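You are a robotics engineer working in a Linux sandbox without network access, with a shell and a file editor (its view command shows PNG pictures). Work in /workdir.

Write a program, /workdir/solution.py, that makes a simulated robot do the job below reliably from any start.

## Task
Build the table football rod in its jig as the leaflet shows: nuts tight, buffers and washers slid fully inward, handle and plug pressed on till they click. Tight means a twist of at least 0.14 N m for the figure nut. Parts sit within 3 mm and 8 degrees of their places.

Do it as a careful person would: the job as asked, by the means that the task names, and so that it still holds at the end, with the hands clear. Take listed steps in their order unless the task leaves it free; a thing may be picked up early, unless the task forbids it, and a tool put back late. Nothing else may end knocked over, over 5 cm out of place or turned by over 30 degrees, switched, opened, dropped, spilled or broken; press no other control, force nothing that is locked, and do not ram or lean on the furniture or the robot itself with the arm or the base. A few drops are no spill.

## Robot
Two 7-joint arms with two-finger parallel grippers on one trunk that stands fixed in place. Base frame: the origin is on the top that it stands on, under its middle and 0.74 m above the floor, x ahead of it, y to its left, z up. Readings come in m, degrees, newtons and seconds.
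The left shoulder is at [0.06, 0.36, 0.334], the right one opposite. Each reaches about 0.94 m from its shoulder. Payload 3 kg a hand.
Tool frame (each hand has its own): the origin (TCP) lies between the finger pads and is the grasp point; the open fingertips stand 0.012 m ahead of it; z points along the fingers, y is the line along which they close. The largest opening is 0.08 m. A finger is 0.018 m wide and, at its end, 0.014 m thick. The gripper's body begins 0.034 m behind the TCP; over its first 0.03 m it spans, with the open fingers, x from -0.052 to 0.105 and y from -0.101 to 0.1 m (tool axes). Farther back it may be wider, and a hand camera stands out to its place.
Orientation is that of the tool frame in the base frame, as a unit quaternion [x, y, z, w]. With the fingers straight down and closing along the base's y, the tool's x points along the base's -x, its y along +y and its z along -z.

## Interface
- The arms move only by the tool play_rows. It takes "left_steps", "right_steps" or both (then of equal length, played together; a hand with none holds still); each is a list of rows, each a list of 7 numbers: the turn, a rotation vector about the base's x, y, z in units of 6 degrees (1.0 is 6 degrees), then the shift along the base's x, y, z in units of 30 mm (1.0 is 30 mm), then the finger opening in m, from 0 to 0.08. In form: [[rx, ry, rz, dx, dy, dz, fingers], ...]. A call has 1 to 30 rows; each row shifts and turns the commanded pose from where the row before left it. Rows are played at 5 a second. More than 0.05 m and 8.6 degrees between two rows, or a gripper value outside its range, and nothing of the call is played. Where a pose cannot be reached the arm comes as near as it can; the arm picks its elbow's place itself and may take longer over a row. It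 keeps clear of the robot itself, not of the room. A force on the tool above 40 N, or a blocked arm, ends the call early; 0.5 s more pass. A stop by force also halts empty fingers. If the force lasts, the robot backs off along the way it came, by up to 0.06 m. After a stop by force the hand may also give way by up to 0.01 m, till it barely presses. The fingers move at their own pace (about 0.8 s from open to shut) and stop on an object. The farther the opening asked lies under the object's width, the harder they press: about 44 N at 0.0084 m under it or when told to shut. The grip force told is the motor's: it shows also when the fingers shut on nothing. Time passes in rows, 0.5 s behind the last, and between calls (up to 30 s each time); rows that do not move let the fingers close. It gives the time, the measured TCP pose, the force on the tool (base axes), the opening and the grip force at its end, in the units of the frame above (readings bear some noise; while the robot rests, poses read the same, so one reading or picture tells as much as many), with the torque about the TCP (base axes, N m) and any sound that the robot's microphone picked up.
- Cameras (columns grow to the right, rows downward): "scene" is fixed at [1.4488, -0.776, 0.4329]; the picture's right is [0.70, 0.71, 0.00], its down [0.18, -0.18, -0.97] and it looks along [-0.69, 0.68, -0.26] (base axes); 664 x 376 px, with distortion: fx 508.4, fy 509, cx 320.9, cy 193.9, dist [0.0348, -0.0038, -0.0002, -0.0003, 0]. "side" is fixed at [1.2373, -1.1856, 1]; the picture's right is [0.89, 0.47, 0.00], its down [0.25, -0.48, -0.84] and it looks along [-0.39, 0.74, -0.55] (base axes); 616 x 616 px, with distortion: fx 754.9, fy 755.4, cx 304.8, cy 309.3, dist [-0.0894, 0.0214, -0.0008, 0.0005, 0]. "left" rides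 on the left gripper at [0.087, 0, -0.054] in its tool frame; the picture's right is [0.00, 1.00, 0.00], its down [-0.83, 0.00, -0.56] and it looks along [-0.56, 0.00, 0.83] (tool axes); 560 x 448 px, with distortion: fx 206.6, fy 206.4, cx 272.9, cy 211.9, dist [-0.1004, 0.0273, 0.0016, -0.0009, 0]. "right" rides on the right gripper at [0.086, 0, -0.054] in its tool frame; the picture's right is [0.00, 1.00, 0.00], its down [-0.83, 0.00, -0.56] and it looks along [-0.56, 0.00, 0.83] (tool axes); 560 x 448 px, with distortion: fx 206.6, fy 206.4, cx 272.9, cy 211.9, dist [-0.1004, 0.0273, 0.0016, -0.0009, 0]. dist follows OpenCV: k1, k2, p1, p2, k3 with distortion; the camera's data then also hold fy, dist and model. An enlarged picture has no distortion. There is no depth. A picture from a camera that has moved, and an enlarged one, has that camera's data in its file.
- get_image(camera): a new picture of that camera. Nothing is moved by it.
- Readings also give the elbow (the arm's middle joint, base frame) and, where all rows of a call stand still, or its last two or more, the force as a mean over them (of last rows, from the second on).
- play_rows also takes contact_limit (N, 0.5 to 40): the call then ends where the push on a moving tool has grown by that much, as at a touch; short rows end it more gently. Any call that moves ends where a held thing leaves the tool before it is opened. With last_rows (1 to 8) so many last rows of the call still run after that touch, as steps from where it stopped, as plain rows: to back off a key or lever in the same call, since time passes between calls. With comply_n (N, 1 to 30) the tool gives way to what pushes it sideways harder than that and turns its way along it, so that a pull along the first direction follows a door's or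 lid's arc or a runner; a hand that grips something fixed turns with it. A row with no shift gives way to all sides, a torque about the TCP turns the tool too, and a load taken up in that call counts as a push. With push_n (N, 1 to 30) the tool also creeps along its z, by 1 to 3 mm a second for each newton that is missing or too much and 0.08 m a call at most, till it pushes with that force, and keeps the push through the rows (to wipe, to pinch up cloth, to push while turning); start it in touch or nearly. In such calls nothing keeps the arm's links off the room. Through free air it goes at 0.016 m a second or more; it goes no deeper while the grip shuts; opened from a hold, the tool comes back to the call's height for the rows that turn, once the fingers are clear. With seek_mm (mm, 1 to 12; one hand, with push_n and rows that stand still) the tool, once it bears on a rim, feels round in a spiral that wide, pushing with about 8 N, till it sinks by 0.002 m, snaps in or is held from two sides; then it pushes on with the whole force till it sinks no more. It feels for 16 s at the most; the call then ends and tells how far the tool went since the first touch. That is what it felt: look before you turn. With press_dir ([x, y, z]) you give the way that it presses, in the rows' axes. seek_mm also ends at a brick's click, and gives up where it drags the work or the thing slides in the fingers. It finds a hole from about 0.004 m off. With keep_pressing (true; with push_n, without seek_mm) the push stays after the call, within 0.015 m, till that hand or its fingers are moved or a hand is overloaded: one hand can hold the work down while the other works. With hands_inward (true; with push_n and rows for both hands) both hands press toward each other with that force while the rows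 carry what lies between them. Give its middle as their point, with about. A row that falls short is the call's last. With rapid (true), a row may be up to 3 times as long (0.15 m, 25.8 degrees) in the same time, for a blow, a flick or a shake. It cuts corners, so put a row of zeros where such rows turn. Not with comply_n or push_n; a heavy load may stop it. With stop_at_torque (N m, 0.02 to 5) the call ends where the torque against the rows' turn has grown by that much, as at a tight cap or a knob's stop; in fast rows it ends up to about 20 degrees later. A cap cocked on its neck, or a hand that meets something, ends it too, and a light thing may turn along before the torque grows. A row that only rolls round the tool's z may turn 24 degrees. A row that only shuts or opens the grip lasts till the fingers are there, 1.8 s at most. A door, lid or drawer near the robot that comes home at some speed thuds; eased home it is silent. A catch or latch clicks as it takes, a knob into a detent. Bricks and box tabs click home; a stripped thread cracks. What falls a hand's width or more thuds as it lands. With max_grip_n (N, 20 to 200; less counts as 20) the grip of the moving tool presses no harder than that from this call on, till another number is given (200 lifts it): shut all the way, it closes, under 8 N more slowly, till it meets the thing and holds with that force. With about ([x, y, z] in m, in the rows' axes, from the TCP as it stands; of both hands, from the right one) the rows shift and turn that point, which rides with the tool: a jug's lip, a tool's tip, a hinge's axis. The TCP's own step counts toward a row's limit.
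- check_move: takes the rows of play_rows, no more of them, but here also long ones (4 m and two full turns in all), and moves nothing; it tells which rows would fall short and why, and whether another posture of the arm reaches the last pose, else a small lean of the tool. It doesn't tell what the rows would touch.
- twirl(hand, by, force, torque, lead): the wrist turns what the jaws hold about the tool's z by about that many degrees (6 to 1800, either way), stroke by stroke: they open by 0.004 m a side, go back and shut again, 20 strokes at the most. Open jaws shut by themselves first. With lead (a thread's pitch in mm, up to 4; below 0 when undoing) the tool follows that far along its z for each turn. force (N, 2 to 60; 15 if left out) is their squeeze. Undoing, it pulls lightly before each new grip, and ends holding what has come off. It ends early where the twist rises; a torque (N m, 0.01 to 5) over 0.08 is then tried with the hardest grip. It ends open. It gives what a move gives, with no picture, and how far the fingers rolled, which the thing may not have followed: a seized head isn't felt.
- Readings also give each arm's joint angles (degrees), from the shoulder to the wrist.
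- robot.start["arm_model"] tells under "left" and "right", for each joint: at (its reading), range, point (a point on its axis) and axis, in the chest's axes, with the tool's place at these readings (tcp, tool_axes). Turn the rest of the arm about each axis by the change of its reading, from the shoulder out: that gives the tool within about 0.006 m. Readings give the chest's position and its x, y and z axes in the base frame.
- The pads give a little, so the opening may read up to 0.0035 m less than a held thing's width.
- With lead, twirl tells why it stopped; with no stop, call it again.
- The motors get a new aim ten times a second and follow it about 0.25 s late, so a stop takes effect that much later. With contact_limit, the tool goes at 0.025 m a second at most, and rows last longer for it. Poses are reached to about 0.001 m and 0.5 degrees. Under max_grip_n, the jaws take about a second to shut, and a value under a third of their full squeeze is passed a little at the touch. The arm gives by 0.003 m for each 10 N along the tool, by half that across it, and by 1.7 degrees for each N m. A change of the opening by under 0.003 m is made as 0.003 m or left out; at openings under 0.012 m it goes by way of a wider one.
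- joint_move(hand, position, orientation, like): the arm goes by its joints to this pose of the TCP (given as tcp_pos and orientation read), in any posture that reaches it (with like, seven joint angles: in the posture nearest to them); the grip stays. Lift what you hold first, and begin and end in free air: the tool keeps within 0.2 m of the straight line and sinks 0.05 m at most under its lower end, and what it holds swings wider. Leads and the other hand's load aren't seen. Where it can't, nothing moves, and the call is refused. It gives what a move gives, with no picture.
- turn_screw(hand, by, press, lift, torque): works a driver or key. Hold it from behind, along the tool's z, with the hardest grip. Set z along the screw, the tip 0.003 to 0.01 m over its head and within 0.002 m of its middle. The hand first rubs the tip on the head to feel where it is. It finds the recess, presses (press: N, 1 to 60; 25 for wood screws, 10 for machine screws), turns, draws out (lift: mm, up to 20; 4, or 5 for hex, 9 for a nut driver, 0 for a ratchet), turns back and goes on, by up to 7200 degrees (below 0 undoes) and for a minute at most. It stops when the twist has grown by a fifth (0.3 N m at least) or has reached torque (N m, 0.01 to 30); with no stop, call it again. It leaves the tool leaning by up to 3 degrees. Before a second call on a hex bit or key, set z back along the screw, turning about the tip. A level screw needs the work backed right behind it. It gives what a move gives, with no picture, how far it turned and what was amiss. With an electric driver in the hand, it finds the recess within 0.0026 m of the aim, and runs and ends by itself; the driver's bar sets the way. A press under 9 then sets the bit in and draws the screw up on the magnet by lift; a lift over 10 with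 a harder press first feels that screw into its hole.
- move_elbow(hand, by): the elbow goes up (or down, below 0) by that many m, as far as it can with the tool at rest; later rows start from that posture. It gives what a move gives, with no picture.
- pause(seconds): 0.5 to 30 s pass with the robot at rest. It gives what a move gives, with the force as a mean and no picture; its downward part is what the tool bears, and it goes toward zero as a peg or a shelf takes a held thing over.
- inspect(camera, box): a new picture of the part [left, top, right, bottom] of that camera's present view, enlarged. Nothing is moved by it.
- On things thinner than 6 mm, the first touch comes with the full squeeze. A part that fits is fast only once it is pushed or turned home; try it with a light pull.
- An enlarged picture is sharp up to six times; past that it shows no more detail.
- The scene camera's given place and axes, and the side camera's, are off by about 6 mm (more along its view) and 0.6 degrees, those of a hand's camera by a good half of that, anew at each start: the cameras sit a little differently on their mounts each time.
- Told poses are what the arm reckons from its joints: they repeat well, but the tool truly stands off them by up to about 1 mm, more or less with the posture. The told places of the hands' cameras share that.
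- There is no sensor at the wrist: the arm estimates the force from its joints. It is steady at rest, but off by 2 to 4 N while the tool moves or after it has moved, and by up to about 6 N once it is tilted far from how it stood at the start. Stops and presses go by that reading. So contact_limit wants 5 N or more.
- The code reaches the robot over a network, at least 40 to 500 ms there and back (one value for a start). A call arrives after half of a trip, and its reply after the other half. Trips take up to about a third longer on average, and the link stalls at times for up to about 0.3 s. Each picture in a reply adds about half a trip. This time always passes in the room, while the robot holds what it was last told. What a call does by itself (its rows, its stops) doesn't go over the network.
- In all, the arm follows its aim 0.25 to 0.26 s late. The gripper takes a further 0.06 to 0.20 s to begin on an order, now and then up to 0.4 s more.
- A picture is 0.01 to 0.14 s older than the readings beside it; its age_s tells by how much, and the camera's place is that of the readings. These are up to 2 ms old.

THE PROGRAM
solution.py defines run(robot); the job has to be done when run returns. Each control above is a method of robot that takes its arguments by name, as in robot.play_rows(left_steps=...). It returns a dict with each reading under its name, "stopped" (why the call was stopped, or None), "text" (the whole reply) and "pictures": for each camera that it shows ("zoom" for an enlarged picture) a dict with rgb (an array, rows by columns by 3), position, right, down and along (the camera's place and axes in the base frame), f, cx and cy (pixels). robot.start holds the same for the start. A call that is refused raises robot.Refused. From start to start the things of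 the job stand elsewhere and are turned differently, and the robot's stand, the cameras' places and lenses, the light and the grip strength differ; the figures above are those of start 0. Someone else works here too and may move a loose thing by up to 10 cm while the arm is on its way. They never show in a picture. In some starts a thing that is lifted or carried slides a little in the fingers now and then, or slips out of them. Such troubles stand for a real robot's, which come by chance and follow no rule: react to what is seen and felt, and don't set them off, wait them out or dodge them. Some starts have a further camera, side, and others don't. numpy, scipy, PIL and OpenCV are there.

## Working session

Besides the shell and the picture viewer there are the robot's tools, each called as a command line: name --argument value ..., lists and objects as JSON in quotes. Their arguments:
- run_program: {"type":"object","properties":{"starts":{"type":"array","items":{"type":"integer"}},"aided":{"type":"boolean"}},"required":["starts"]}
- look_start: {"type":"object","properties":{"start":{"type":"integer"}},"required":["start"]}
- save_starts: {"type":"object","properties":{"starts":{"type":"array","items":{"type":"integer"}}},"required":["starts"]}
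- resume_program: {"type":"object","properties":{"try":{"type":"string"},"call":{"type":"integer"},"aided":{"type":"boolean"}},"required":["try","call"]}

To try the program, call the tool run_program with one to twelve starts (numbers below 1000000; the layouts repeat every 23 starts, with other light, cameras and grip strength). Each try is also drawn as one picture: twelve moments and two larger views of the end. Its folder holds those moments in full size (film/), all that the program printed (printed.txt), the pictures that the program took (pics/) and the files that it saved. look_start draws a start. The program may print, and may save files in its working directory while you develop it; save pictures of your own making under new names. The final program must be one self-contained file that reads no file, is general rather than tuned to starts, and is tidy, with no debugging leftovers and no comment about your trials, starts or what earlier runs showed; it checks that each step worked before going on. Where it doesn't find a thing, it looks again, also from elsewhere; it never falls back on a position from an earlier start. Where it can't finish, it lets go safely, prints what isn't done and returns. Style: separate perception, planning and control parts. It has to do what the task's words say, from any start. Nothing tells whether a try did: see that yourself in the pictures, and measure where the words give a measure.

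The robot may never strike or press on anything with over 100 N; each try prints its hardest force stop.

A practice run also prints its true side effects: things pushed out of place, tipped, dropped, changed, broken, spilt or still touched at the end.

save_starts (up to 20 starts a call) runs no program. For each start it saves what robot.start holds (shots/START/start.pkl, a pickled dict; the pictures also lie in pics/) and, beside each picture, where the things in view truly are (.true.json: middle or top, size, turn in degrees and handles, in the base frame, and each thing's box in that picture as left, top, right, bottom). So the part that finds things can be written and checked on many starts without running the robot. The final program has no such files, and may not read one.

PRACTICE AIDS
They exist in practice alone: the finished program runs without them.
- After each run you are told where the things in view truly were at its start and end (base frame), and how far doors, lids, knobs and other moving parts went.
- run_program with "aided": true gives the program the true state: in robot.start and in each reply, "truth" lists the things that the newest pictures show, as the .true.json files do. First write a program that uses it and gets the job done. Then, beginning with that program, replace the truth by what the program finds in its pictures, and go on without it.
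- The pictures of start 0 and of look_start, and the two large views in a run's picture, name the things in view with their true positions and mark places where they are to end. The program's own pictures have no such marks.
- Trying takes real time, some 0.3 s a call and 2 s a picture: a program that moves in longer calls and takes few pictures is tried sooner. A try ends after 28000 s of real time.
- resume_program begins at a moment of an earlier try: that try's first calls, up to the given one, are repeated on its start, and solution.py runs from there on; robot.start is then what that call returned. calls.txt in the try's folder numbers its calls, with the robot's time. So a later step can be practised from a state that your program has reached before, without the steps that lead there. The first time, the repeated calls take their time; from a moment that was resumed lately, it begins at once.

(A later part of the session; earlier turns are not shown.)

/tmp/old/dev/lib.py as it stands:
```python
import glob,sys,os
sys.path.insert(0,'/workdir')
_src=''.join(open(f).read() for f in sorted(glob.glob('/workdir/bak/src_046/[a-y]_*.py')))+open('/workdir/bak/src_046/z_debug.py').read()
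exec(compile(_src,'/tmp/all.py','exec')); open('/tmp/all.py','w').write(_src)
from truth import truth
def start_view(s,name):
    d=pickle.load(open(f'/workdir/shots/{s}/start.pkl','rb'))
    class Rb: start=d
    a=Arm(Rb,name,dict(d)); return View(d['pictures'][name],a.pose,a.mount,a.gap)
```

```bash
cd /workdir; cat src/b_perception.py
```

```text
# ============================================================================
# Perception
# ============================================================================

# Each cue is higher on the thing that it names than on what lies around it.
CUES = {"red": lambda r, g, b: r - g,
        "wood": lambda r, g, b: r - b,
        "brass": lambda r, g, b: (r + g) / 2 - b,
        "dark": lambda r, g, b: -(r + g + b) / 3,
        "white": lambda r, g, b: 150 * np.log(r / g) + 45 * np.log(np.minimum(g, 100)),
        "hole": lambda r, g, b: -r}


class View:
    """A picture of a hand camera, with the tool's pose and the camera's mount."""

    def __init__(self, picture, tool, mount, gap):
        self.rgb = picture["rgb"]
        self.focal = np.array([picture["f"], picture.get("fy", picture["f"])])
        self.middle = np.array([picture["cx"], picture["cy"]])
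        self.dist = np.array(picture.get("dist", np.zeros(5)), float)
        self.tool, self.mount, self.gap = tool, mount, gap
        self._cues = {}
        self.covers = [self.silhouette(apply(tool, piece.points)) for piece in hand_shape(gap)]

    @property
    def camera(self):
        return self.tool @ self.mount

    @property
    def size(self):
        return np.array(self.rgb.shape[1::-1])

    def pixels(self, local):
        """Pixels of points given in the camera's frame."""
        depth = np.maximum(local[:, 2], 0.005)
        x, y = np.clip(local[:, 0] / depth, -3, 3), np.clip(local[:, 1] / depth, -3, 3)
        k1, k2, p1, p2, k3 = self.dist
        r2 = x * x + y * y
        radial = 1 + r2 * (k1 + r2 * (k2 + r2 * k3))
        bent = np.c_[x * radial + 2 * p1 * x * y + p2 * (r2 + 2 * x * x),
                     y * radial + p1 * (r2 + 2 * y * y) + 2 * p2 * x * y]
        return bent * self.focal + self.middle

    def project(self, points):
        return self.pixels(apply(inverse(self.camera), points).reshape(-1, 3)).reshape(*points.shape[:-1], 2)

    def cue(self, name):
        if name not in self._cues:
            mixed = CUES[name](*cv2.split(self.rgb.astype(np.float32) + 8))
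            self._cues[name] = cv2.GaussianBlur(mixed, (0, 0), 1.0)
        return self._cues[name]

    def silhouette(self, points):
        return hull(self.project(points))[1]

    def behind(self, parts):
        """The same view, in which these parts are known to hide what lies behind them, as the hand does."""
        view = copy.copy(self)
        view.covers = self.covers + [self.silhouette(points) for part in parts for points in part.outlines]
        return view


def sample(image, pixels):
    pixels = pixels.astype(np.float32)
    return cv2.remap(image, pixels[..., 0], pixels[..., 1], cv2.INTER_LINEAR, borderMode=cv2.BORDER_REPLICATE)


def hull(pixels):
    index = cv2.convexHull(pixels.astype(np.float32), returnPoints=False)[:, 0]
    return index, pixels[index]


def depth_inside(polygon, pixels):
    """How far pixels lie inside a convex polygon; negative outside."""
    edges = np.roll(polygon, -1, axis=0) - polygon
    sizes = np.linalg.norm(edges, axis=1)
    real = sizes > 1e-6
    if not real.any():
        return np.full(len(pixels), -np.inf)
    outward = np.c_[edges[real, 1], -edges[real, 0]] / sizes[real, None]
    return -(pixels @ outward.T - (polygon[real] * outward).sum(axis=1)).max(axis=1)


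def outline(view, shape, to_camera, spacing=4.0):
    """Points on the shape's visible outline, as (cue, points in its frame, outward normals)."""
    local = [apply(to_camera, piece.points) for piece in shape]
    hulls = [hull(view.pixels(points)) for points in local]
    found = []
    for piece, points, (index, polygon) in zip(shape, local, hulls):
        if piece.cue is None:
            continue
        if piece.normal is not None:
            sight = points.mean(axis=0)
            if (to_camera[:3, :3] @ piece.normal) @ sight > -0.2 * length(sight):
                continue
        edges = np.roll(polygon, -1, axis=0) - polygon
        sizes = np.linalg.norm(edges, axis=1)
        run = np.r_[0, np.cumsum(sizes)]
        along = np.arange(spacing / 2, run[-1], max(spacing, run[-1] / 1000))
        k = np.searchsorted(run, along, side="right") - 1
        part = (along - run[k]) / sizes[k]
        pixels = polygon[k] + edges[k] * part[:, None]
        normals = np.c_[edges[k, 1], -edges[k, 0]] / sizes[k, None]
        seen = ((pixels > 4) & (pixels < view.size - 5)).all(axis=1)
        covers = view.covers + [h[1] for other, h in zip(shape, hulls)
                                if other is not piece and other.normal is None and piece.normal is None]
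        for cover in covers:
            seen &= depth_inside(cover, pixels + 3 * normals) < -1.5
        a, b = index[k][seen], np.roll(index, -1)[k][seen]
        part = part[seen] * points[a, 2] / (part[seen] * points[a, 2] + (1 - part[seen]) * points[b, 2])
        if len(a):
            on_part = piece.points[a] + (piece.points[b] - piece.points[a]) * part[:, None]
            found.append((piece.cue, on_part, normals[seen]))
    return found


def find_edges(image, pixels, normals, reach):
    """Along each normal, the offset of the cue's steepest drop, and whether there is one."""
    steps = np.arange(-reach - 1, reach + 1.01, 0.5)
    profile = sample(image, pixels[:, None] + normals[:, None] * steps[:, None])
    drop, steps = (profile[:, :-4] - profile[:, 4:]) / 2, steps[2:-2]
    rows = np.arange(len(pixels))
    best = np.clip(np.argmax(drop * (1 - 0.4 * (steps / reach) ** 2), axis=1), 1, len(steps) - 2)
    for _ in range(3):
        uphill = (drop[rows, best + 1] > drop[rows, best]).astype(int) - (drop[rows, best - 1] > drop[rows, best])
        best = np.clip(best + uphill, 1, len(steps) - 2)
    before, peak, after = drop[rows, best - 1], drop[rows, best], drop[rows, best + 1]
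    offset = steps[best] + 0.25 * (before - after) / np.minimum(before - 2 * peak + after, -1e-6)
    return offset, (peak > 1.2) & (peak >= before) & (peak >= after)


def edge_matches(view, shape, to_camera, reach):
    """Outline points, their normals and the edges found for them; also how many were sought."""
    matches, sought = [(np.zeros((0, 3)), np.zeros((0, 2)), np.zeros((0, 2)))], 0
    for cue, points, normals in outline(view, shape, to_camera):
        pixels = view.pixels(apply(to_camera, points))
        offset, found = find_edges(view.cue(cue), pixels, normals, reach)
        matches.append((points[found], normals[found], (pixels + normals * offset[:, None])[found]))
        sought += len(points)
    return [np.concatenate(column) for column in zip(*matches)], sought


def shifted_matches(view, shape, to_camera, radius):
    """Matches from sliding the whole outline over the picture to where it fits best."""
    groups = outline(view, shape, to_camera, spacing=8.0)
    if not groups:
        return np.zeros((0, 3)), np.zeros((0, 2)), np.zeros((0, 2))
    sight = to_camera[:3, :3] @ np.vstack([g[1] for g in groups]).mean(axis=0) + origin(to_camera)
    reach = min(radius * view.focal[0] / max(sight[2], 0.02), 140.0)
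    stride = max(1.5, reach / 30)
    grid = np.arange(-reach, reach + stride, stride)
    slides = np.stack(np.meshgrid(grid, grid), axis=-1).reshape(-1, 2)
    score = -0.02 * sum(len(g[1]) for g in groups) * (slides ** 2).sum(axis=1) / reach ** 2
    for cue, points, normals in groups:
        pixels = view.pixels(apply(to_camera, points))[:, None] + slides
        across = (1.0 + stride) * normals[:, None]
        score += np.tanh((sample(view.cue(cue), pixels - across) - sample(view.cue(cue), pixels + across)) / 15).sum(0)
    points, normals = (np.vstack([g[k] for g in groups]) for k in (1, 2))
    return points, normals, view.pixels(apply(to_camera, points)) + slides[np.argmax(score)]


def align(views, shape, place, spread, search, reaches):
    """Fits parameters so that the shape's outline lies on the edges in all views.

    place(x, k) gives the shape's pose in camera k; x is expected within spread of zero.
    Each view may stand a little off its told place, and edges may all show a little too far out or in.
    Returns x and, for each view, the share of the outline that met an edge.
    """
    count, wobbles = len(spread), len(views) > 1
    spread = np.r_[spread, [0.2 * MM] * 3 * len(views) * wobbles, 0.3]
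    x = np.zeros(len(spread))

    def placed(x, k):
        return shift(*x[count + 3 * k:count + 3 * k + 3 * wobbles]) @ place(x, k)

    def misses(x, matches):
        return [((view.pixels(apply(placed(x, k), points)) - edges) * normals).sum(axis=1) + x[-1]
                for k, (view, (points, normals, edges)) in enumerate(zip(views, matches))]

    def improved(x, matches, scale, weight):
        for _ in range(2):
            miss = np.concatenate(misses(x, matches))
            slope = np.array([np.concatenate(misses(x + 1e-3 * step, matches)) - miss
                              for step in np.diag(spread)]).T * 1e3
            change = np.zeros(len(x))
            for _ in range(8):
                trust = weight / (1 + ((miss + slope @ change) / scale) ** 2)
                change = -np.linalg.solve(slope.T @ (slope * trust[:, None]) + np.eye(len(x)),
                                          slope.T @ (trust * miss) + x / spread)
            x = x + change * spread
        return x

    if search:
        x = improved(x, [shifted_matches(view, shape, place(x, k), search) for k, view in enumerate(views)], 50, 0.02)
    for reach in reaches:
        matches, sought = zip(*(edge_matches(view, shape, placed(x, k), reach) for k, view in enumerate(views)))
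        x = improved(x, matches, max(reach / 4, 0.7), 0.1)
    shares = [(np.abs(miss) < 1.5).sum() / max(total, 20) for miss, total in zip(misses(x, matches), sought)]
    return x[:count], shares


def fit_pose(views, shape, guess, spread, search=5 * MM, axes=np.eye(4), reaches=(12, 8, 5, 3, 3)):
    """The pose near the guess at which the shape matches the views, and the share of outline that matches.

    spread gives the guess's uncertainty along and about the axes, by default those of the base.
    """
    frame = moved(axes, origin(guess) - origin(axes))
    cameras, within = [inverse(view.camera) @ frame for view in views], inverse(frame) @ guess
    x, shares = align(views, shape, lambda x, k: cameras[k] @ twist(x) @ within, spread, search, reaches)
    return frame @ twist(x) @ within, min(shares)


def held_pose(view, kind, held):
    """The pose in the tool frame of the part between the fingers, or None. It may have slid or swung."""
    shape = kind.shape
    if kind is BUFFER:
        closing = held[1, :3]
        squash = max(0.0, 1 - (view.gap + MM) / np.ptp(kind.points @ closing))
        shape = [Piece(kind.points - squash * np.outer(kind.points @ closing, closing), "dark")]
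    tries = [(0, 5 * MM, (1.5 * MM, 0.3 * MM, 0.7 * MM, 0.7, 2, 0.7), 0.0)]
    tries += [(swing, 14 * MM, (6 * MM, 0.3 * MM, 3 * MM, 1.5, 8, 1.5), 0.1) for swing in (0, -15, 15, -30, 30)]
    best, score = None, 0.35
    for swing, search, spread, handicap in tries:
        pose, share = fit_pose([view], shape, view.tool @ turn(y=swing) @ held, spread, search, view.tool)
        if share - handicap > score:
            best, score = inverse(view.tool) @ pose, share - handicap
        if score > 0.8:
            break
    return best


def calibrate(views, nest):
    """The camera's true mount, and the nest's pose, from views of a nest at different wrist angles."""
    told = views[0].mount
    spread = [5 * MM] * 3 + [0.5] * 3 + [6 * MM] * 3 + [0.1, 0.1, 2.0]

    def place(x, k):
        return inverse(views[k].tool @ told @ twist(x[:6])) @ nest @ twist(x[6:12])

    x, shares = align(views, NEST.shape, place, spread, 16 * MM, (14, 10, 7, 5, 3, 3))
    return told @ twist(x[:6]), nest @ twist(x[6:12]), min(shares)


def ramp(values, low, high):
    return np.clip((values - low) / (high - low), 0, 1)


def narrower(image, cells):
    """The image without its patches that are wider than so many cells."""
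    return cv2.morphologyEx(image, cv2.MORPH_TOPHAT, cv2.getStructuringElement(cv2.MORPH_ELLIPSE, (cells, cells)))


def grown(mask, cells):
    return cv2.dilate(mask, cv2.getStructuringElement(cv2.MORPH_ELLIPSE, (2 * cells + 1, 2 * cells + 1)))


class Chart:
    """A picture redrawn as a map of the bench, with its colours sorted by comparing them to the mat's."""

    CELL = 2 * MM
    CORNER = np.array([0.16, -0.64])
    CELLS = (320, 640)

    def __init__(self, view, mat, covers=(), plate=None):
        """covers are outlines of known things, which are left out; on the plate dark and white tell nothing."""
        self.eye, self.mat, self.level = origin(view.camera), mat, mat + 12 * MM
        cells = np.indices(self.CELLS).reshape(2, -1).T
        points = np.c_[self.CORNER + cells * self.CELL, np.full(len(cells), self.level)]
        pixels = view.project(points)
        seen = ((pixels > 1) & (pixels < view.size - 2)).all(axis=1)
        seen &= np.linalg.norm((points - self.eye)[:, :2], axis=1) < 1.3 * (self.eye[2] - self.level)
        for cover in view.covers:
            seen[seen] = depth_inside(cover, pixels[seen]) < -3
        self.seen = seen.reshape(self.CELLS)
        self.colours = self.sorted_colours(sample(view.rgb, pixels.reshape(*self.CELLS, 2)).astype(np.float32) + 4)
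        covered = grown(self.drawn([self.shadow(points) for points in covers]), 2)
        self.colours = {name: image * (1 - covered) for name, image in self.colours.items()}
        if plate is not None:
            for name in ("dark", "white", "other"):
                self.colours[name] *= 1 - grown(self.drawn([self.shadow(plate)]), 3)

    def shadow(self, points):
        """Where the points appear on the map."""
        return self.eye + (points - self.eye) * (self.eye[2] - self.level) / (self.eye[2] - points[:, 2:])

    def sorted_colours(self, rgb):
        bright = rgb.mean(axis=2)
        redness, yellowness = np.log(rgb[..., 0] / rgb[..., 1]), np.log(rgb[..., 1] / rgb[..., 2])
        lit = self.seen & (bright > 0.65 * np.percentile(bright[self.seen], 75))
        greenest = lit & (redness < np.percentile(redness[lit], 40))
        redness, yellowness = redness - np.median(redness[greenest]), yellowness - np.median(yellowness[greenest])
        mat = (lit & (np.abs(redness) < 0.045) & (np.abs(yellowness) < 0.045)).astype(np.uint8)
        mat = cv2.morphologyEx(mat, cv2.MORPH_OPEN, np.ones((7, 7)))
        self.on_mat = cv2.fillConvexPoly(np.zeros_like(mat), cv2.convexHull(cv2.findNonZero(mat)), 1)
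        weight = np.float32(mat + 1e-3 * lit + 1e-6)
        bright /= cv2.GaussianBlur(bright * weight, (0, 0), 12) / cv2.GaussianBlur(weight, (0, 0), 12)
        red = ramp(redness, 0.45, 0.7)
        brass = ramp(yellowness, 0.4, 0.6) * (1 - red)
        wood = ramp(redness, 0.17, 0.25) * ramp(yellowness, 0.1, 0.18) * (1 - red) * (1 - brass)
        grey = (1 - red) * (1 - brass) * (1 - wood)
        other = np.maximum(ramp(np.hypot(redness, yellowness), 0.04, 0.08), ramp(np.abs(np.log(bright)), 0.35, 0.55))
        colours = {"red": red, "brass": brass, "wood": wood, "other": other,
                   "dark": narrower(grey * ramp(bright, 0.85, 0.5), 29),
                   "white": narrower(grey * ramp(bright, 0.95, 1.25) * ramp(redness, 0.03, 0.07), 17)}
        return {name: np.float32(image * grown(self.on_mat, 3) * self.seen) for name, image in colours.items()}

    @classmethod
    def cells_of(cls, points):
        cells = np.round((points[..., :2] - cls.CORNER) / cls.CELL).astype(int)
        return tuple(np.clip(cells, 0, np.array(cls.CELLS) - 1).T)

    @classmethod
    def drawn(cls, polygons, size=None):
        """The union of convex polygons, on the map's cells or on a patch of that many cells about the origin."""
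        image = np.zeros(cls.CELLS if size is None else (size, size), np.uint8)
        corner = cls.CORNER if size is None else -(size // 2) * cls.CELL
        for points in polygons:
            cells = hull((points[:, :2] - corner) / cls.CELL)[1]
            cv2.fillConvexPoly(image, np.round(cells[:, ::-1] * 16).astype(np.int32), 1, shift=4)
        return image

    def likeness(self, look, pose, colours):
        """For every cell, how well the look in that pose over it matches the colours: 1 at best."""
        outlines = [apply(pose, piece.points) for piece in look]
        size = 2 * int(np.abs(np.vstack(outlines)[:, :2]).max() / self.CELL) + 17
        body = self.drawn(outlines, size)
        around = grown(body, 6) - grown(body, 2)
        scores = []
        for cue in {piece.cue for piece in look}:
            inside = self.drawn([points for points, piece in zip(outlines, look) if piece.cue == cue], size)
            inside = inside if inside.sum() < 100 else cv2.erode(inside, np.ones((3, 3)))
            if cue == "mat":
                scores.append(1 - cv2.filter2D(colours["other"], -1, np.float32(inside / inside.sum())))
            else:
                scores.append(cv2.filter2D(colours[cue], -1, np.float32(inside / inside.sum() - around / around.sum())))
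        return (np.mean(scores, axis=0) + np.min(scores, axis=0)) / 2

    def sightings(self, kinds, least=0.45):
        """The parts that seem to show, likeliest first. What an earlier kind explains is hidden from later ones."""
        colours, found = dict(self.colours), []
        for kind in kinds:
            poses = [turn(z=yaw) @ lie for lie, repeat in kind.lies for yaw in np.arange(0, max(repeat, 1), 7.5)]
            best, which = np.zeros(self.CELLS, np.float32), np.zeros(self.CELLS, int)
            for k, pose in enumerate(poses):
                score = self.likeness(kind.look, pose, colours)
                which[score > best], best = k, np.maximum(best, score)
            while best.max() > least:
                cell = np.unravel_index(np.argmax(best), self.CELLS)
                pose = shift(*(self.CORNER + np.array(cell) * self.CELL), self.mat) @ poses[which[cell]]
                outlines = [apply(pose, piece.points) for piece in kind.look if piece.cue != "mat"]
                middle = (outlines[0][:, 2].min() + outlines[0][:, 2].max()) / 2
                parallax = (self.eye - origin(pose))[:2] * (middle - self.level) / (self.eye[2] - self.level)
                found.append(Part(kind, moved(pose, [*parallax, 0])))
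                body = self.drawn(outlines + Part(kind, pose).outlines)
                if best[cell] > 0.7:
                    colours = {name: image * (1 - grown(body, 3)) for name, image in colours.items()}
                best[grown(body, 6) > 0] = 0
        return found


def shows_stud(view, top_face):
    """Whether bright steel stands in the middle of a figure half's upper face, and not a dark hole."""
    green = view.rgb[..., 1].astype(np.float32)
    middle, around = (np.median(sample(green, view.project(apply(top_face, disc(radius, 0)))[None]))
                      for radius in (1.3, 7))
    return middle > around + 10


def groove_depth(view, handle):
    """How clearly the handle's two grooves show where they belong, toward its +y end."""
    along, around = np.meshgrid(np.arange(0, 48, 0.25), np.radians(np.arange(-25, 26, 5)))
    eye = apply(inverse(handle), origin(view.camera))
    around += np.arctan2(eye[0], eye[2])
    points = np.stack([16 * np.sin(around), along, 16 * np.cos(around)], axis=-1) * MM
    profile = sample(view.rgb.mean(axis=2, dtype=np.float32), view.project(apply(handle, points))).mean(axis=0)
    dips = median_filter(profile, 17, mode="nearest") - profile
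    return sum(dips[np.abs(along[0] - groove) < 2.5].max() for groove in (10, 38))


def is_countersunk(view, face):
    """Whether the bore in a nut's face has the wider mouth that belongs at the bottom."""
    middles, rgb = slab((-1, 1), (-1, 1), 0, 0.2)[:, None], cv2.GaussianBlur(view.rgb, (0, 0), 1.0)
    rings = (apply(face, middles + disc(radius, 0)) for radius in (3.5, 4.1, 4.7))
    inner, outer, beyond = (np.log(sample(rgb, view.project(ring)) + 20.0) for ring in rings)
    on_rim = (np.abs(inner - outer) - np.abs(outer - beyond) > 0.06).any(axis=2)
    return on_rim.mean(axis=1).max() > 0.72


def right_way_round(view, kind, pose):
    """A handle's or nut's outline is the same from both ends; the grooves or the bore tell which is which."""
    if kind is HANDLE:
        return max(pose, pose @ turn(z=180), key=lambda handle: groove_depth(view, handle))
    if kind is NUT:
        sight, overturned = origin(view.camera) - origin(pose), pose @ NUT_FACE @ turn(x=180)
        for facing, averted in ((pose, overturned), (overturned, pose)):
            if sight @ facing[:3, 2] > 0.4 * length(sight):
                return averted if is_countersunk(view, facing @ NUT_FACE) else facing
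    return pose


def fit_lying(views, kind, guess, search=5 * MM):
    """Like fit_pose, for a part that may have slid and turned on what it lies on."""
    turns_unseen = any(repeat == 0 and abs(lie[2, :3] @ guess[2, :3]) > 0.95 for lie, repeat in kind.lies)
    rocking = 3.0 if kind is PLUG else 0.1
    spread = 6 * MM, 6 * MM, 0.1 * MM, rocking, rocking, 0.1 if turns_unseen else 8.0
    return fit_pose(views, [*kind.shape, *kind.stand], guess, spread, search)


def lying_fits(views, seen, level, search):
    """The pose and share of each way in which a part can lie on that level, near where it was seen."""
    spot = at_height(shift(*origin(seen.pose)), level)
    return [fit_lying(views, seen.kind, spot @ turn(z=yaw) @ lie, search) for lie, repeat in seen.kind.lies
            for yaw in ([heading(seen.pose)] if seen.kind.is_long else range(0, max(repeat, 1), 30))]


def recognised(view, seen, level, least):
    """The part that a close-up shows lying where one was seen from afar or earlier, or None."""
    kind, fits = seen.kind, lying_fits([view], seen, level, 9 * MM)
    pose, share = max(fit_lying([view], kind, seen.pose), *fits, key=lambda fit: fit[1])
    if kind is FRONT and shows_stud(view, pose @ shift(z=HALF_THICKNESS)):
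        kind = BACK
        pose, share = fit_lying([view], kind, pose @ shift(z=HALF_THICKNESS))
    return Part(kind, right_way_round(view, kind, pose)) if share > least else None


def attitudes(seen):
    """Rough ways in which a part may be turned. Of a long one the sighting tells the line along which it lies."""
    along = bearing(seen.pose[:, 0])
    if seen.kind in HALVES:
        angles = (along, along + 180), (0, 22, -22), ALL_ROUND
    elif seen.kind.is_long:
        angles = (along,), (0,), (0, 22, -22)
    else:
        angles = ALL_ROUND, (0,), (0, 35, -35, 65, -65, 90, -90)
    return [turn(z=z) @ turn(y=y) @ turn(x=x) for z, y, x in itertools.product(*angles)]


def found_astray(views, seen, mat, known):
    """The part, other than the known ones, that close-ups from several sides show near a sighting; or None.

    It may lie on the mat or the plate, or be turned any way on top of other things.
    """
    kind, centred = seen.kind, shift(*-seen.kind.middle)
    shape = [Piece(piece.points - kind.middle, piece.cue, piece.normal) for piece in kind.shape]

    def fit(guess, **how):
        pose, share = fit_pose(views, shape, guess @ inverse(centred), [12 * MM] * 3 + [12.0] * 3, **how)
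        return spun_toward(kind, pose, UP) @ centred, share

    def likeliest(fits):
        return sorted([(pose, share) for pose, share in fits if apply(pose, kind.points)[:, 2].min() > mat - 6 * MM
                       and not any(map(Part(kind, pose).is_at, known))], key=lambda each: -each[1])

    rough = likeliest(fit(shift(*seen.middle[:2], mat + height * MM) @ attitude @ centred, search=35 * MM,
                          reaches=(24, 12, 6)) for height in (10, 32, 54) for attitude in attitudes(seen))
    free = likeliest(fit(pose, search=0) for pose, _ in rough[:8])
    plain = [fit_lying(views, kind, seen.pose)]
    for start, level in itertools.product([seen.pose, *(pose for pose, _ in free[:1])], (mat, mat + PLATE_THICKNESS)):
        plain += lying_fits(views, Part(kind, start), level, 30 * MM)
    fits = likeliest(free + [(pose, share + 0.1) for pose, share in plain if share > 0.5])
    if not fits or fits[0][1] < 0.5:
        return None
    pose = fits[0][0]
    for view in views:
        pose = right_way_round(view, kind, pose)
    return Part(kind, pose, studied=True)


def cross_hole(view, guess, reach=9):
    """The middle of the mouth of one of the rod's cross holes, or None if none shows within reach millimetres.

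    The guess lies on the rod's axis, with y along the rod and z along the hole. Chrome mirrors
    the room in streaks along the rod, and the hole's rim is the one thing that cuts across them.
    """
    step, half = 0.1, 42
    x, y = np.meshgrid(*[np.arange(-reach - half * step, reach + half * step, step)] * 2)
    points = apply(guess, np.stack([x, y, np.full_like(x, 6.8)], axis=-1) * MM)
    skin = cv2.GaussianBlur(sample(view.rgb, view.project(points)).astype(np.float32), (0, 0), 1.5)
    cuts = np.linalg.norm(np.gradient(skin, axis=0), axis=2)
    cuts /= cuts + 3
    u, v = np.meshgrid(*[np.arange(-half, half + 1) * step] * 2)
    radius = np.hypot(u, v) + 1e-9
    rim, beyond = (np.exp(-((radius - r) / 0.15) ** 2) * np.abs(v) / radius for r in (3.2, 3.9))
    score = cv2.filter2D(cuts, -1, np.float32(rim / rim.sum() - beyond / beyond.sum()))[half:-half, half:-half]
    best = tuple(np.array(np.unravel_index(np.argmax(score), score.shape)) + half)
    return points[best] if score.max() > 0.2 else None
```

```bash
cd /workdir; cat src/z_debug.py; cat dev/rs.sh dev/lg.sh dev/views.py build.sh dev/main.py dev/lib.py
```

```text
# ---- development only ----
import pickle, time, traceback
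np.set_printoptions(suppress=True, precision=2, linewidth=200)
DBG = {"n": 0}
import builtins
def print(*a, **k):
    s = " ".join(map(str, a))
    if "Counting" in globals() and CALLS["n"]:
        open("log.txt", "a").write(s + "\n")
        if s.startswith((" ", "==", "jig", "rod 3")): return
        s = s[:130]
    builtins.print(s, **k)
def p6(T): return np.r_[origin(T) * 1e3, Rotation.from_matrix(T[:3, :3]).as_euler("xyz", degrees=True)]
def d6(a, b):
    d = difference(a, b); return np.r_[d[:3] * 1e3, d[3:]]
def save_view(v, tag):
    DBG["n"] += 1
    ok, png = cv2.imencode(".png", v.rgb)
    pickle.dump(dict(png=png, f=v.focal[0], fy=v.focal[1], cx=v.middle[0], cy=v.middle[1], dist=v.dist, tool=v.tool, mount=v.mount, gap=v.gap), open(f"v{DBG['n']:03d}_{tag}.pkl", "wb"))
def load_view(f):
    d = pickle.load(open(f, "rb")); d["rgb"] = cv2.imdecode(d["png"], 1); return View(d, d["tool"], d["mount"], d["gap"])
def overlay(v, shape, to_camera):
    im = v.rgb[:, :, ::-1].copy()
    for h in v.covers: cv2.polylines(im, [np.round(np.clip(h, -3000, 3000)).astype(np.int32)], True, (255, 200, 0), 1)
    for cue, P, N in outline(v, shape, to_camera):
        q = v.pixels(apply(to_camera, P)); o, ok = find_edges(v.cue(cue), q, N, 3)
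        for a, g in zip(q, ok & (abs(o) < 1.5)): cv2.circle(im, tuple(np.round(a * 16).astype(int)), 14, (0, 255, 0) if g else (255, 0, 255), -1, cv2.LINE_AA, 4)
    return cv2.resize(im, (560, 448))
_align = align
def align(views, shape, place, spread, search, *a):
    x, shares = _align(views, shape, place, spread, search, *a)
    DBG["share"] = shares
    if DBG.get("draw", True):
        T = [overlay(v, shape, place(x, k)) for k, v in enumerate(views)]
        DBG["f"] = DBG.get("f", 0) + 1
        cv2.putText(T[0], f"fit{DBG['f']} " + " ".join(f"{s:.2f}" for s in shares), (4, 30), 0, .6, (0, 255, 255), 2)
        if len(T) > 3:
            T += [T[0] * 0] * (-len(T) % 3); im = np.vstack([np.hstack(T[i:i + 3]) for i in range(0, len(T), 3)])
        else: im = np.hstack(T)
        cv2.imwrite(f"fit{DBG['f']:03d}.jpg", im)
    DBG["x"] = x
    return x, shares
_pic, _close = Arm.picture, Arm.close_up
def _p(self):
    v = _pic(self); save_view(v, self.name + "_full"); return v
def _c(self, *a, **k):
    v = _close(self, *a, **k); save_view(v, self.name + "_zoom"); return v
Arm.picture, Arm.close_up = _p, _c
def show(arm, tag=""):
    r = arm.readings; h = arm.name
    print(tag, h, "t", r["t"], origin(arm.pose) * 1e3, "err", d6(arm.pose, arm.aim), "F", arm.force, "T", r[h + "_ft_torque"], "gap", arm.gap, r[h + "_finger_force"], "STOP" if r["stopped"] else "")
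import base64, zlib, copy
KINDS = {k.name: k for k in list(globals().values()) if isinstance(k, Kind)}
def _flat(o, memo):
    if isinstance(o, Kind): return ("@kind", o.name)
    if isinstance(o, type): return None
    if isinstance(o, Counting): return ("@robot",)
    if type(o).__name__ in ("Job", "Arm", "Bench", "Part", "Load", "Grip"):
        if id(o) in memo: return ("@ref", id(o))
        memo[id(o)] = 1
        return ("@obj", type(o).__name__, id(o), {k: _flat(v, memo) for k, v in vars(o).items() if k not in ("readings", "lens")})
    if isinstance(o, list): return ("@list", [_flat(v, memo) for v in o])
    if isinstance(o, dict): return ("@dict", [(_flat(k, memo), _flat(v, memo)) for k, v in o.items()])
    if isinstance(o, tuple): return ("@tuple", [_flat(v, memo) for v in o])
    return o
def _unflat(o, memo, robot):
    if not isinstance(o, tuple): return o
    U = lambda v: _unflat(v, memo, robot)
    if o[0] == "@kind": return KINDS[o[1]]
    if o[0] == "@robot": return robot
    if o[0] == "@ref": return memo[o[1]]
    if o[0] == "@list": return [U(v) for v in o[1]]
    if o[0] == "@tuple": return tuple(U(v) for v in o[1])
    if o[0] == "@dict": return {U(k): U(v) for k, v in o[1]}
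    x = memo[o[2]] = object.__new__(globals()[o[1]])
    for k, v in o[3].items(): setattr(x, k, U(v))
    return x
def checkpoint(job, tag, quiet=False):
    st = dict(job=_flat(job, {}), lens=[({k: v for k, v in a.lens.items() if k != "rgb"}, a.lens["rgb"].shape) for a in job.arms],
              readings={k: v for k, v in job.left.readings.items() if k not in ("pictures", "truth", "arm_model")}, n=CALLS["n"], step=tag, dbg={k: DBG.get(k, 0) for k in "nf"})
    open(f"ck_{CALLS['n']}.txt", "w").write(base64.b64encode(zlib.compress(pickle.dumps(st))).decode())
    print(f"== {tag} (call {CALLS['n']} t {job.left.readings['t']} v{DBG['n']} fit{DBG.get('f', 0)})")
CALLS = {"n": 0}
class Counting:
    def __init__(self, robot): self._r = robot; self.start = robot.start; self.Refused = robot.Refused
    def __getattr__(self, k):
        f = getattr(self._r, k)
        def g(*a, **kw):
            CALLS["n"] += 1; r = f(*a, **kw)
            if "left_joint angles" in r: open("joints.txt", "a").write(f"{CALLS['n']} {k} {r['t']} " + " ".join(f"{h[0].upper()} {np.round(r[h + '_joint angles']).astype(int)} {np.round(np.array(r[h + '_tcp_pos']) * 1e3).astype(int)} e{np.round(np.array(r[h + '_elbow']) * 1e3).astype(int)}" for h in ("right", "left")) + "\n")
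            if k not in ("get_image", "inspect") or "heard" in r["text"]:
                extra = [l for l in r["text"].split("\n") if l.strip() and not l.startswith(("left_", "right_", "left joints", "right joints", "chest", "t:", "stops so far"))]
                if extra and DBG.get("say", True): print(f"   [{CALLS['n']} {k} t={r.get('t')}]", " | ".join(extra).replace("the commanded pose now lies on the row's line, as far along as the tool got", "").replace("the force on the tool changed by as much as was asked", "touch")[:300])
                if "heard" in r["text"] and not DBG.get("hk"): DBG["hk"] = 1; print("   keys", {k: v for k, v in r.items() if "hear" in k or "sound" in k})
            return r
        return g
def make_job(robot):
    robot = Counting(robot)
    if "STATE" not in globals(): return Job(robot)
    st = pickle.loads(zlib.decompress(base64.b64decode(STATE)))
    job = _unflat(st["job"], {}, robot)
    for a, (lens, shape) in zip(job.arms, st["lens"]): a.lens, a.readings = dict(lens, rgb=np.zeros(shape, np.uint8)), st["readings"]
    job.setbacks = (Trouble, robot.Refused, cv2.error, ValueError, LookupError)
    CALLS["n"] = st["n"]; DBG["from"] = st["step"]; DBG.update(st["dbg"])
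    return job
_steps, _attempt = Job.steps, Job.attempt
def steps_(self):
    L = _steps(self); names = [s[0] for s in L]
    return L[names.index(DBG.get("from", names[0])):names.index(DBG["to"]) + 1 if "to" in DBG else None]
def attempt_(self, name, *a, **k):
    checkpoint(self, name); r = _attempt(self, name, *a, **k)
    if name == "finding the parts": tell(self)
    return r
Job.steps, Job.attempt = steps_, attempt_
def logged(cls, name, fmt):
    f = getattr(cls, name)
    def g(self, *a, **k):
        r = f(self, *a, **k); print("   " + fmt(self, r, *a)); return r
    setattr(cls, name, g)
logged(Worker, "measure", lambda j, r, arm, kind, guess, *a: f"measure {kind.name} {p6(r)} d {d6(r, guess)} share {min(DBG['share']):.2f} fit{DBG['f']}")
logged(Worker, "look_at_load", lambda j, r, arm: f"load {p6(r)} held {p6(arm.load.pose)} gap {arm.gap*1e3:.1f} F {arm.force} share {min(DBG['share']):.2f} fit{DBG['f']}")
logged(Job, "look_at_rod", lambda j, r: f"rod {p6(r)} v{DBG['n']}")
logged(Job, "rod_end", lambda j, r, arm: f"rod end {p6(r)}")
logged(Arm, "feel", lambda a, r, goal, *x: f"feel {a.name} at {origin(a.pose)*1e3} short {(origin(goal)-origin(a.pose))*1e3} F {a.force} {'STOP' if r else ''}")
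logged(Arm, "press", lambda a, r, *x: f"press at {origin(a.pose)*1e3} F {a.force} clicked {r}")
logged(Worker, "lay_down", lambda j, r, arm, place: f"laid down at {None if place is None else p6(place)}")
logged(Worker, "look_closer", lambda j, r, seen: f"closer {seen.kind.name} {p6(seen.pose)} -> {r and p6(r.pose)} {DBG.get('astray')} v{DBG['n']} fit{DBG['f']}")
logged(Worker, "confirm", lambda j, r, arm, part: f"confirm {part.kind.name} {p6(part.pose)} {r} share {min(DBG['share']):.2f} fit{DBG['f']}")
logged(Worker, "take", lambda j, r, arm, *a: "not taken" if not r else f"took {arm.load.kind.name} {arm.load.grip.point} slant {arm.load.grip.slant} tool {p6(arm.aim)} lean {lean(arm.aim):.0f} held {p6(arm.load.pose)} gap {arm.gap*1e3:.1f}")
_astray = found_astray
def found_astray(views, seen, *a):
    DBG["draw"] = False; t0 = time.process_time(); p = _astray(views, seen, *a); DBG["draw"] = True; q = p or seen
    DBG["astray"] = f"share {fit_pose(views, q.kind.shape, q.pose, [1e-4] * 3 + [.01] * 3, 0)[1]:.2f} {time.process_time() - t0:.1f}s"
    return p
def tell(job):
    print("jig", p6(job.bench.jig)); print("  " + "; ".join(f"{p.kind.name[-6:]} {p.pose[0,3]*1e3:.1f},{p.pose[1,3]*1e3:.1f},{heading(p.pose):.0f}" + (f" t{tilt(p.pose):.0f}" if tilt(p.pose) > 3 else "") for p in job.bench.loose))

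_recover = Worker.recover
def recover_(self):
    _recover(self)
    if self.bench: tell(self)
Worker.recover = recover_
_print = print
def print(*a, **k):
    _print(*a, **k)
    if __import__("sys").exc_info()[0] and not str(a[0]).startswith(" "): _print("   " + traceback.format_exc(limit=-3).replace("\n", "\n   "))
_rec = recognised
def recognised(view, seen, mat, least):
    DBG["draw"] = False; p = _rec(view, seen, mat, least); DBG["draw"] = True
    q = p or seen; sh = fit_pose([view], [*q.kind.shape, *q.kind.stand], q.pose, [1e-4] * 3 + [.01] * 3, 0)[1]
    if p is None or sh < .7: print("  candidate", seen.kind.name, p6(seen.pose)[:2], "->", p and p.kind.name, round(sh, 2), "fit", DBG["f"])
    return p
#!/bin/bash
# rs.sh main run ck [upto]
cd /workdir; ./build.sh dev/$1.py runs/${2/_/_start}/ck_$3.txt; [ -n "$4" ] && echo "UPTO='$4'" >> solution.py; tail -1 runs/${2/_/_start}/calls.txt
#!/bin/bash
# lg.sh run pattern nlines
grep -v "^ *File\|^   *[~^]\|Traceback\|^ *$\|^       \|run_path\|-> None" runs/${1/_/_start}/log.txt | grep -m1 -A${3:-30} -- "$2" | cut -c1-${4:-210}
# views.py run cols width names... : montage of saved views / fits into m.png
import sys; sys.path.insert(0,'/workdir/dev')
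from lib import *
R=sorted(glob.glob('/workdir/runs/'+sys.argv[1].replace('_','_start')+('' if '_' in sys.argv[1] else '*')))[0]; cols,w=int(sys.argv[2]),int(sys.argv[3]); h=w*4//5; ims=[]
for n in sys.argv[4:]:
    f=sorted(glob.glob(f'{R}/{n}*'))[0]
    im=load_view(f).rgb[:,:,::-1] if f.endswith('pkl') else cv2.imread(f)
    im=cv2.resize(im,(w,h),interpolation=cv2.INTER_AREA if im.shape[1]>w else cv2.INTER_CUBIC); cv2.putText(im,n,(4,h-6),0,.45,(0,255,255),1); ims.append(im)
ims+=[ims[0]*0]*(-len(ims)%cols)
cv2.imwrite('/workdir/m.png',np.vstack([np.hstack(ims[i:i+cols]) for i in range(0,len(ims),cols)]))
#!/bin/bash
# build.sh [dev-main [checkpoint]]  : with an argument, a development build
cd /workdir
if [ -n "$1" ]; then cat src/[a-y]_*.py src/z_debug.py "$1" > solution.py; else cat src/[a-y]_*.py > solution.py; fi
if [ -n "$2" ]; then echo "STATE='$(cat $2)'" >> solution.py; fi
python3 -c "import ast;ast.parse(open('solution.py').read())"
def run(robot):
    make_job(robot).do()
import glob,sys,os
sys.path.insert(0,'/workdir')
_src=''.join(open(f).read() for f in sorted(glob.glob('/workdir/src/[a-y]_*.py')))+open('/workdir/src/z_debug.py').read()
exec(compile(_src,'/tmp/all.py','exec')); open('/tmp/all.py','w').write(_src)
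from truth import truth
def start_view(s,name):
    d=pickle.load(open(f'/workdir/shots/{s}/start.pkl','rb'))
    class Rb: start=d
    a=Arm(Rb,name,dict(d)); return View(d['pictures'][name],a.pose,a.mount,a.gap)
```

```bash
cd /workdir; grep -n "right washer" -A40 runs/054_start91/log.txt | cut -c1-200 | head -90; ls runs/054_start91 | grep -E "v1[23]" | tr '\n' ' '
```

```text
175:== right washer (call 405 t 1139.7 v126 fit99)
176-   measure figure [ 455.16 -155.4    55.09    0.09   -0.01   -0.08] d [ 0.17 -0.33 -0.26  0.09 -0.01 -0.15] share 0.97 fit100
177-   rod end [ 455.29 -265.4    55.09    0.      0.   -179.94]
178-   confirm washer [ 578.29 -315.32   22.84    0.      0.     -0.18] True share 0.91 fit101
179-   feel right at [ 577.9 -315.2   28.2] short [ 0.39 -0.12 -0.36] F [1.5 3.  1.1] 
180-   took washer (0, 0, 0) slant (0, 0) tool [ 578.27 -315.36   42.85  180.      0.    -90.18] lean 0 held [  -0.   -0.    5. -180.    0.  -90.] gap 25.7
181-   feel right at [ 455.2 -273.2   59.9] short [ 0.1  -0.2   0.19] F [ 1.1  2.  -1. ] 
182-   load [ 455.19 -273.17   54.38   -0.06   -0.15  179.9 ] held [ -0.03  -0.01   5.52 179.94  -0.01  89.94] gap 25.7 F [ 1.1  2.  -1. ] share 0.34 fit107
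183-   feel right at [ 455.8 -259.2   60.4] short [-0.53 -0.22  0.21] F [2.2 0.6 0. ] 
184-   load [ 455.79 -259.     54.75    0.21   -0.16  179.92] held [  -0.2    -0.01    5.65 -179.79   -0.01   89.92] gap 25.7 F [2.2 0.6 0. ] share 0.39 fit113
185-   feel right at [ 454.9 -207.1   60.4] short [ 0.31 -0.04  0.34] F [ 3.   0.3 -0.2] 
186:== sliding the right washer in (call 430 t 1185.1 v131 fit113)
187:sliding the right washer in: the washer is not where it was expected
188-   Traceback (most recent call last):
189-     File "solution.py", line 2055, in slide_in
190-       ring.pose = self.measure(arm, kind, guess, ON_ROD, 8 * MM, [Part(ROD_PIECE, guess)])
191-                   ~~~~~~~~~~~~^^^^^^^^^^^^^^^^^^^^^^^^^^^^^^^^^^^^^^^^^^^^^^^^^^^^^^^^^^^^
192-     File "solution.py", line 2226, in g
193-       r = f(self, *a, **k); print("   " + fmt(self, r, *a)); return r
194-     File "solution.py", line 1487, in measure
195-       raise Trouble(f"the {kind.name} is not where it was expected")
196-   <run_path>.Trouble: the washer is not where it was expected
197-   
198-jig [455.82  -5.07  41.35   0.     0.     0.06]
199-  handle 650.2,428.8,-0; plug 595.1,79.2,-2; washer 578.4,374.0,-0
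200:sliding the right washer in: the washer is not where it was expected
201-   Traceback (most recent call last):
202-     File "solution.py", line 2055, in slide_in
203-       ring.pose = self.measure(arm, kind, guess, ON_ROD, 8 * MM, [Part(ROD_PIECE, guess)])
204-                   ~~~~~~~~~~~~^^^^^^^^^^^^^^^^^^^^^^^^^^^^^^^^^^^^^^^^^^^^^^^^^^^^^^^^^^^^
205-     File "solution.py", line 2226, in g
206-       r = f(self, *a, **k); print("   " + fmt(self, r, *a)); return r
207-     File "solution.py", line 1487, in measure
208-       raise Trouble(f"the {kind.name} is not where it was expected")
209-   <run_path>.Trouble: the washer is not where it was expected
210-   
211-jig [455.82  -5.07  41.35   0.     0.     0.06]
212-  handle 650.8,428.9,-0; plug 595.3,79.1,-2; washer 578.7,374.1,-0
213:sliding the right washer in: the washer is not where it was expected
214-   Traceback (most recent call last):
215-     File "solution.py", line 2055, in slide_in
216-       ring.pose = self.measure(arm, kind, guess, ON_ROD, 8 * MM, [Part(ROD_PIECE, guess)])
217-                   ~~~~~~~~~~~~^^^^^^^^^^^^^^^^^^^^^^^^^^^^^^^^^^^^^^^^^^^^^^^^^^^^^^^^^^^^
218-     File "solution.py", line 2226, in g
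219-       r = f(self, *a, **k); print("   " + fmt(self, r, *a)); return r
220-     File "solution.py", line 1487, in measure
221-       raise Trouble(f"the {kind.name} is not where it was expected")
222-   <run_path>.Trouble: the washer is not where it was expected
223-   
224-jig [455.82  -5.07  41.35   0.     0.     0.06]
225-  handle 650.6,429.0,-0; plug 595.1,79.3,-2 t3; washer 578.6,374.2,-0
226:sliding the right washer in: the washer is not where it was expected
227-   Traceback (most recent call last):
228-     File "solution.py", line 2055, in slide_in
229-       ring.pose = self.measure(arm, kind, guess, ON_ROD, 8 * MM, [Part(ROD_PIECE, guess)])
230-                   ~~~~~~~~~~~~^^^^^^^^^^^^^^^^^^^^^^^^^^^^^^^^^^^^^^^^^^^^^^^^^^^^^^^^^^^^
231-     File "solution.py", line 2226, in g
232-       r = f(self, *a, **k); print("   " + fmt(self, r, *a)); return r
233-     File "solution.py", line 1487, in measure
234-       raise Trouble(f"the {kind.name} is not where it was expected")
235-   <run_path>.Trouble: the washer is not where it was expected
236-   
237-jig [455.82  -5.07  41.35   0.     0.     0.06]
238-  handle 650.8,429.2,-0; plug 595.9,79.2,-2 t3; washer 578.9,374.2,-0
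239:sliding the right washer in: the washer is not where it was expected
240-   Traceback (most recent call last):
241-     File "solution.py", line 2055, in slide_in
242-       ring.pose = self.measure(arm, kind, guess, ON_ROD, 8 * MM, [Part(ROD_PIECE, guess)])
243-                   ~~~~~~~~~~~~^^^^^^^^^^^^^^^^^^^^^^^^^^^^^^^^^^^^^^^^^^^^^^^^^^^^^^^^^^^^
244-     File "solution.py", line 2226, in g
245-       r = f(self, *a, **k); print("   " + fmt(self, r, *a)); return r
246-     File "solution.py", line 1487, in measure
247-       raise Trouble(f"the {kind.name} is not where it was expected")
248-   <run_path>.Trouble: the washer is not where it was expected
249-   
250-jig [455.82  -5.07  41.35   0.     0.     0.06]
251-  handle 650.6,429.2,-0; plug 595.2,79.4,-2; washer 578.5,374.3,-0
252:sliding the right washer in: the washer is not where it was expected
253-   Traceback (most recent call last):
254-     File "solution.py", line 2055, in slide_in
255-       ring.pose = self.measure(arm, kind, guess, ON_ROD, 8 * MM, [Part(ROD_PIECE, guess)])
256-                   ~~~~~~~~~~~~^^^^^^^^^^^^^^^^^^^^^^^^^^^^^^^^^^^^^^^^^^^^^^^^^^^^^^^^^^^^
257-     File "solution.py", line 2226, in g
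258-       r = f(self, *a, **k); print("   " + fmt(self, r, *a)); return r
259-     File "solution.py", line 1487, in measure
260-       raise Trouble(f"the {kind.name} is not where it was expected")
261-   <run_path>.Trouble: the washer is not where it was expected
262-   
263:Not done: sliding the right washer in, left washer, sliding the left washer in, handle, pressing the handle on, plug, pressing the plug in, checking the right rings, checking the left rings
v120_left_zoom.pkl v121_left_zoom.pkl v122_left_zoom.pkl v123_left_zoom.pkl v124_left_zoom.pkl v125_left_zoom.pkl v126_left_zoom.pkl v127_right_zoom.pkl v128_right_zoom.pkl v129_right_zoom.pkl v130_right_zoom.pkl v131_right_zoom.pkl v132_right_zoom.pkl v133_left_full.pkl v134_left_zoom.pkl v135_left_zoom.pkl v136_left_zoom.pkl v137_right_full.pkl v138_right_zoom.pkl v139_left_full.pkl 
```

```bash
cd /workdir/dev; python3 views.py 054_91 3 500 v129 v130 v131 v132 fit114 fit102
```

```text
(no output)
```

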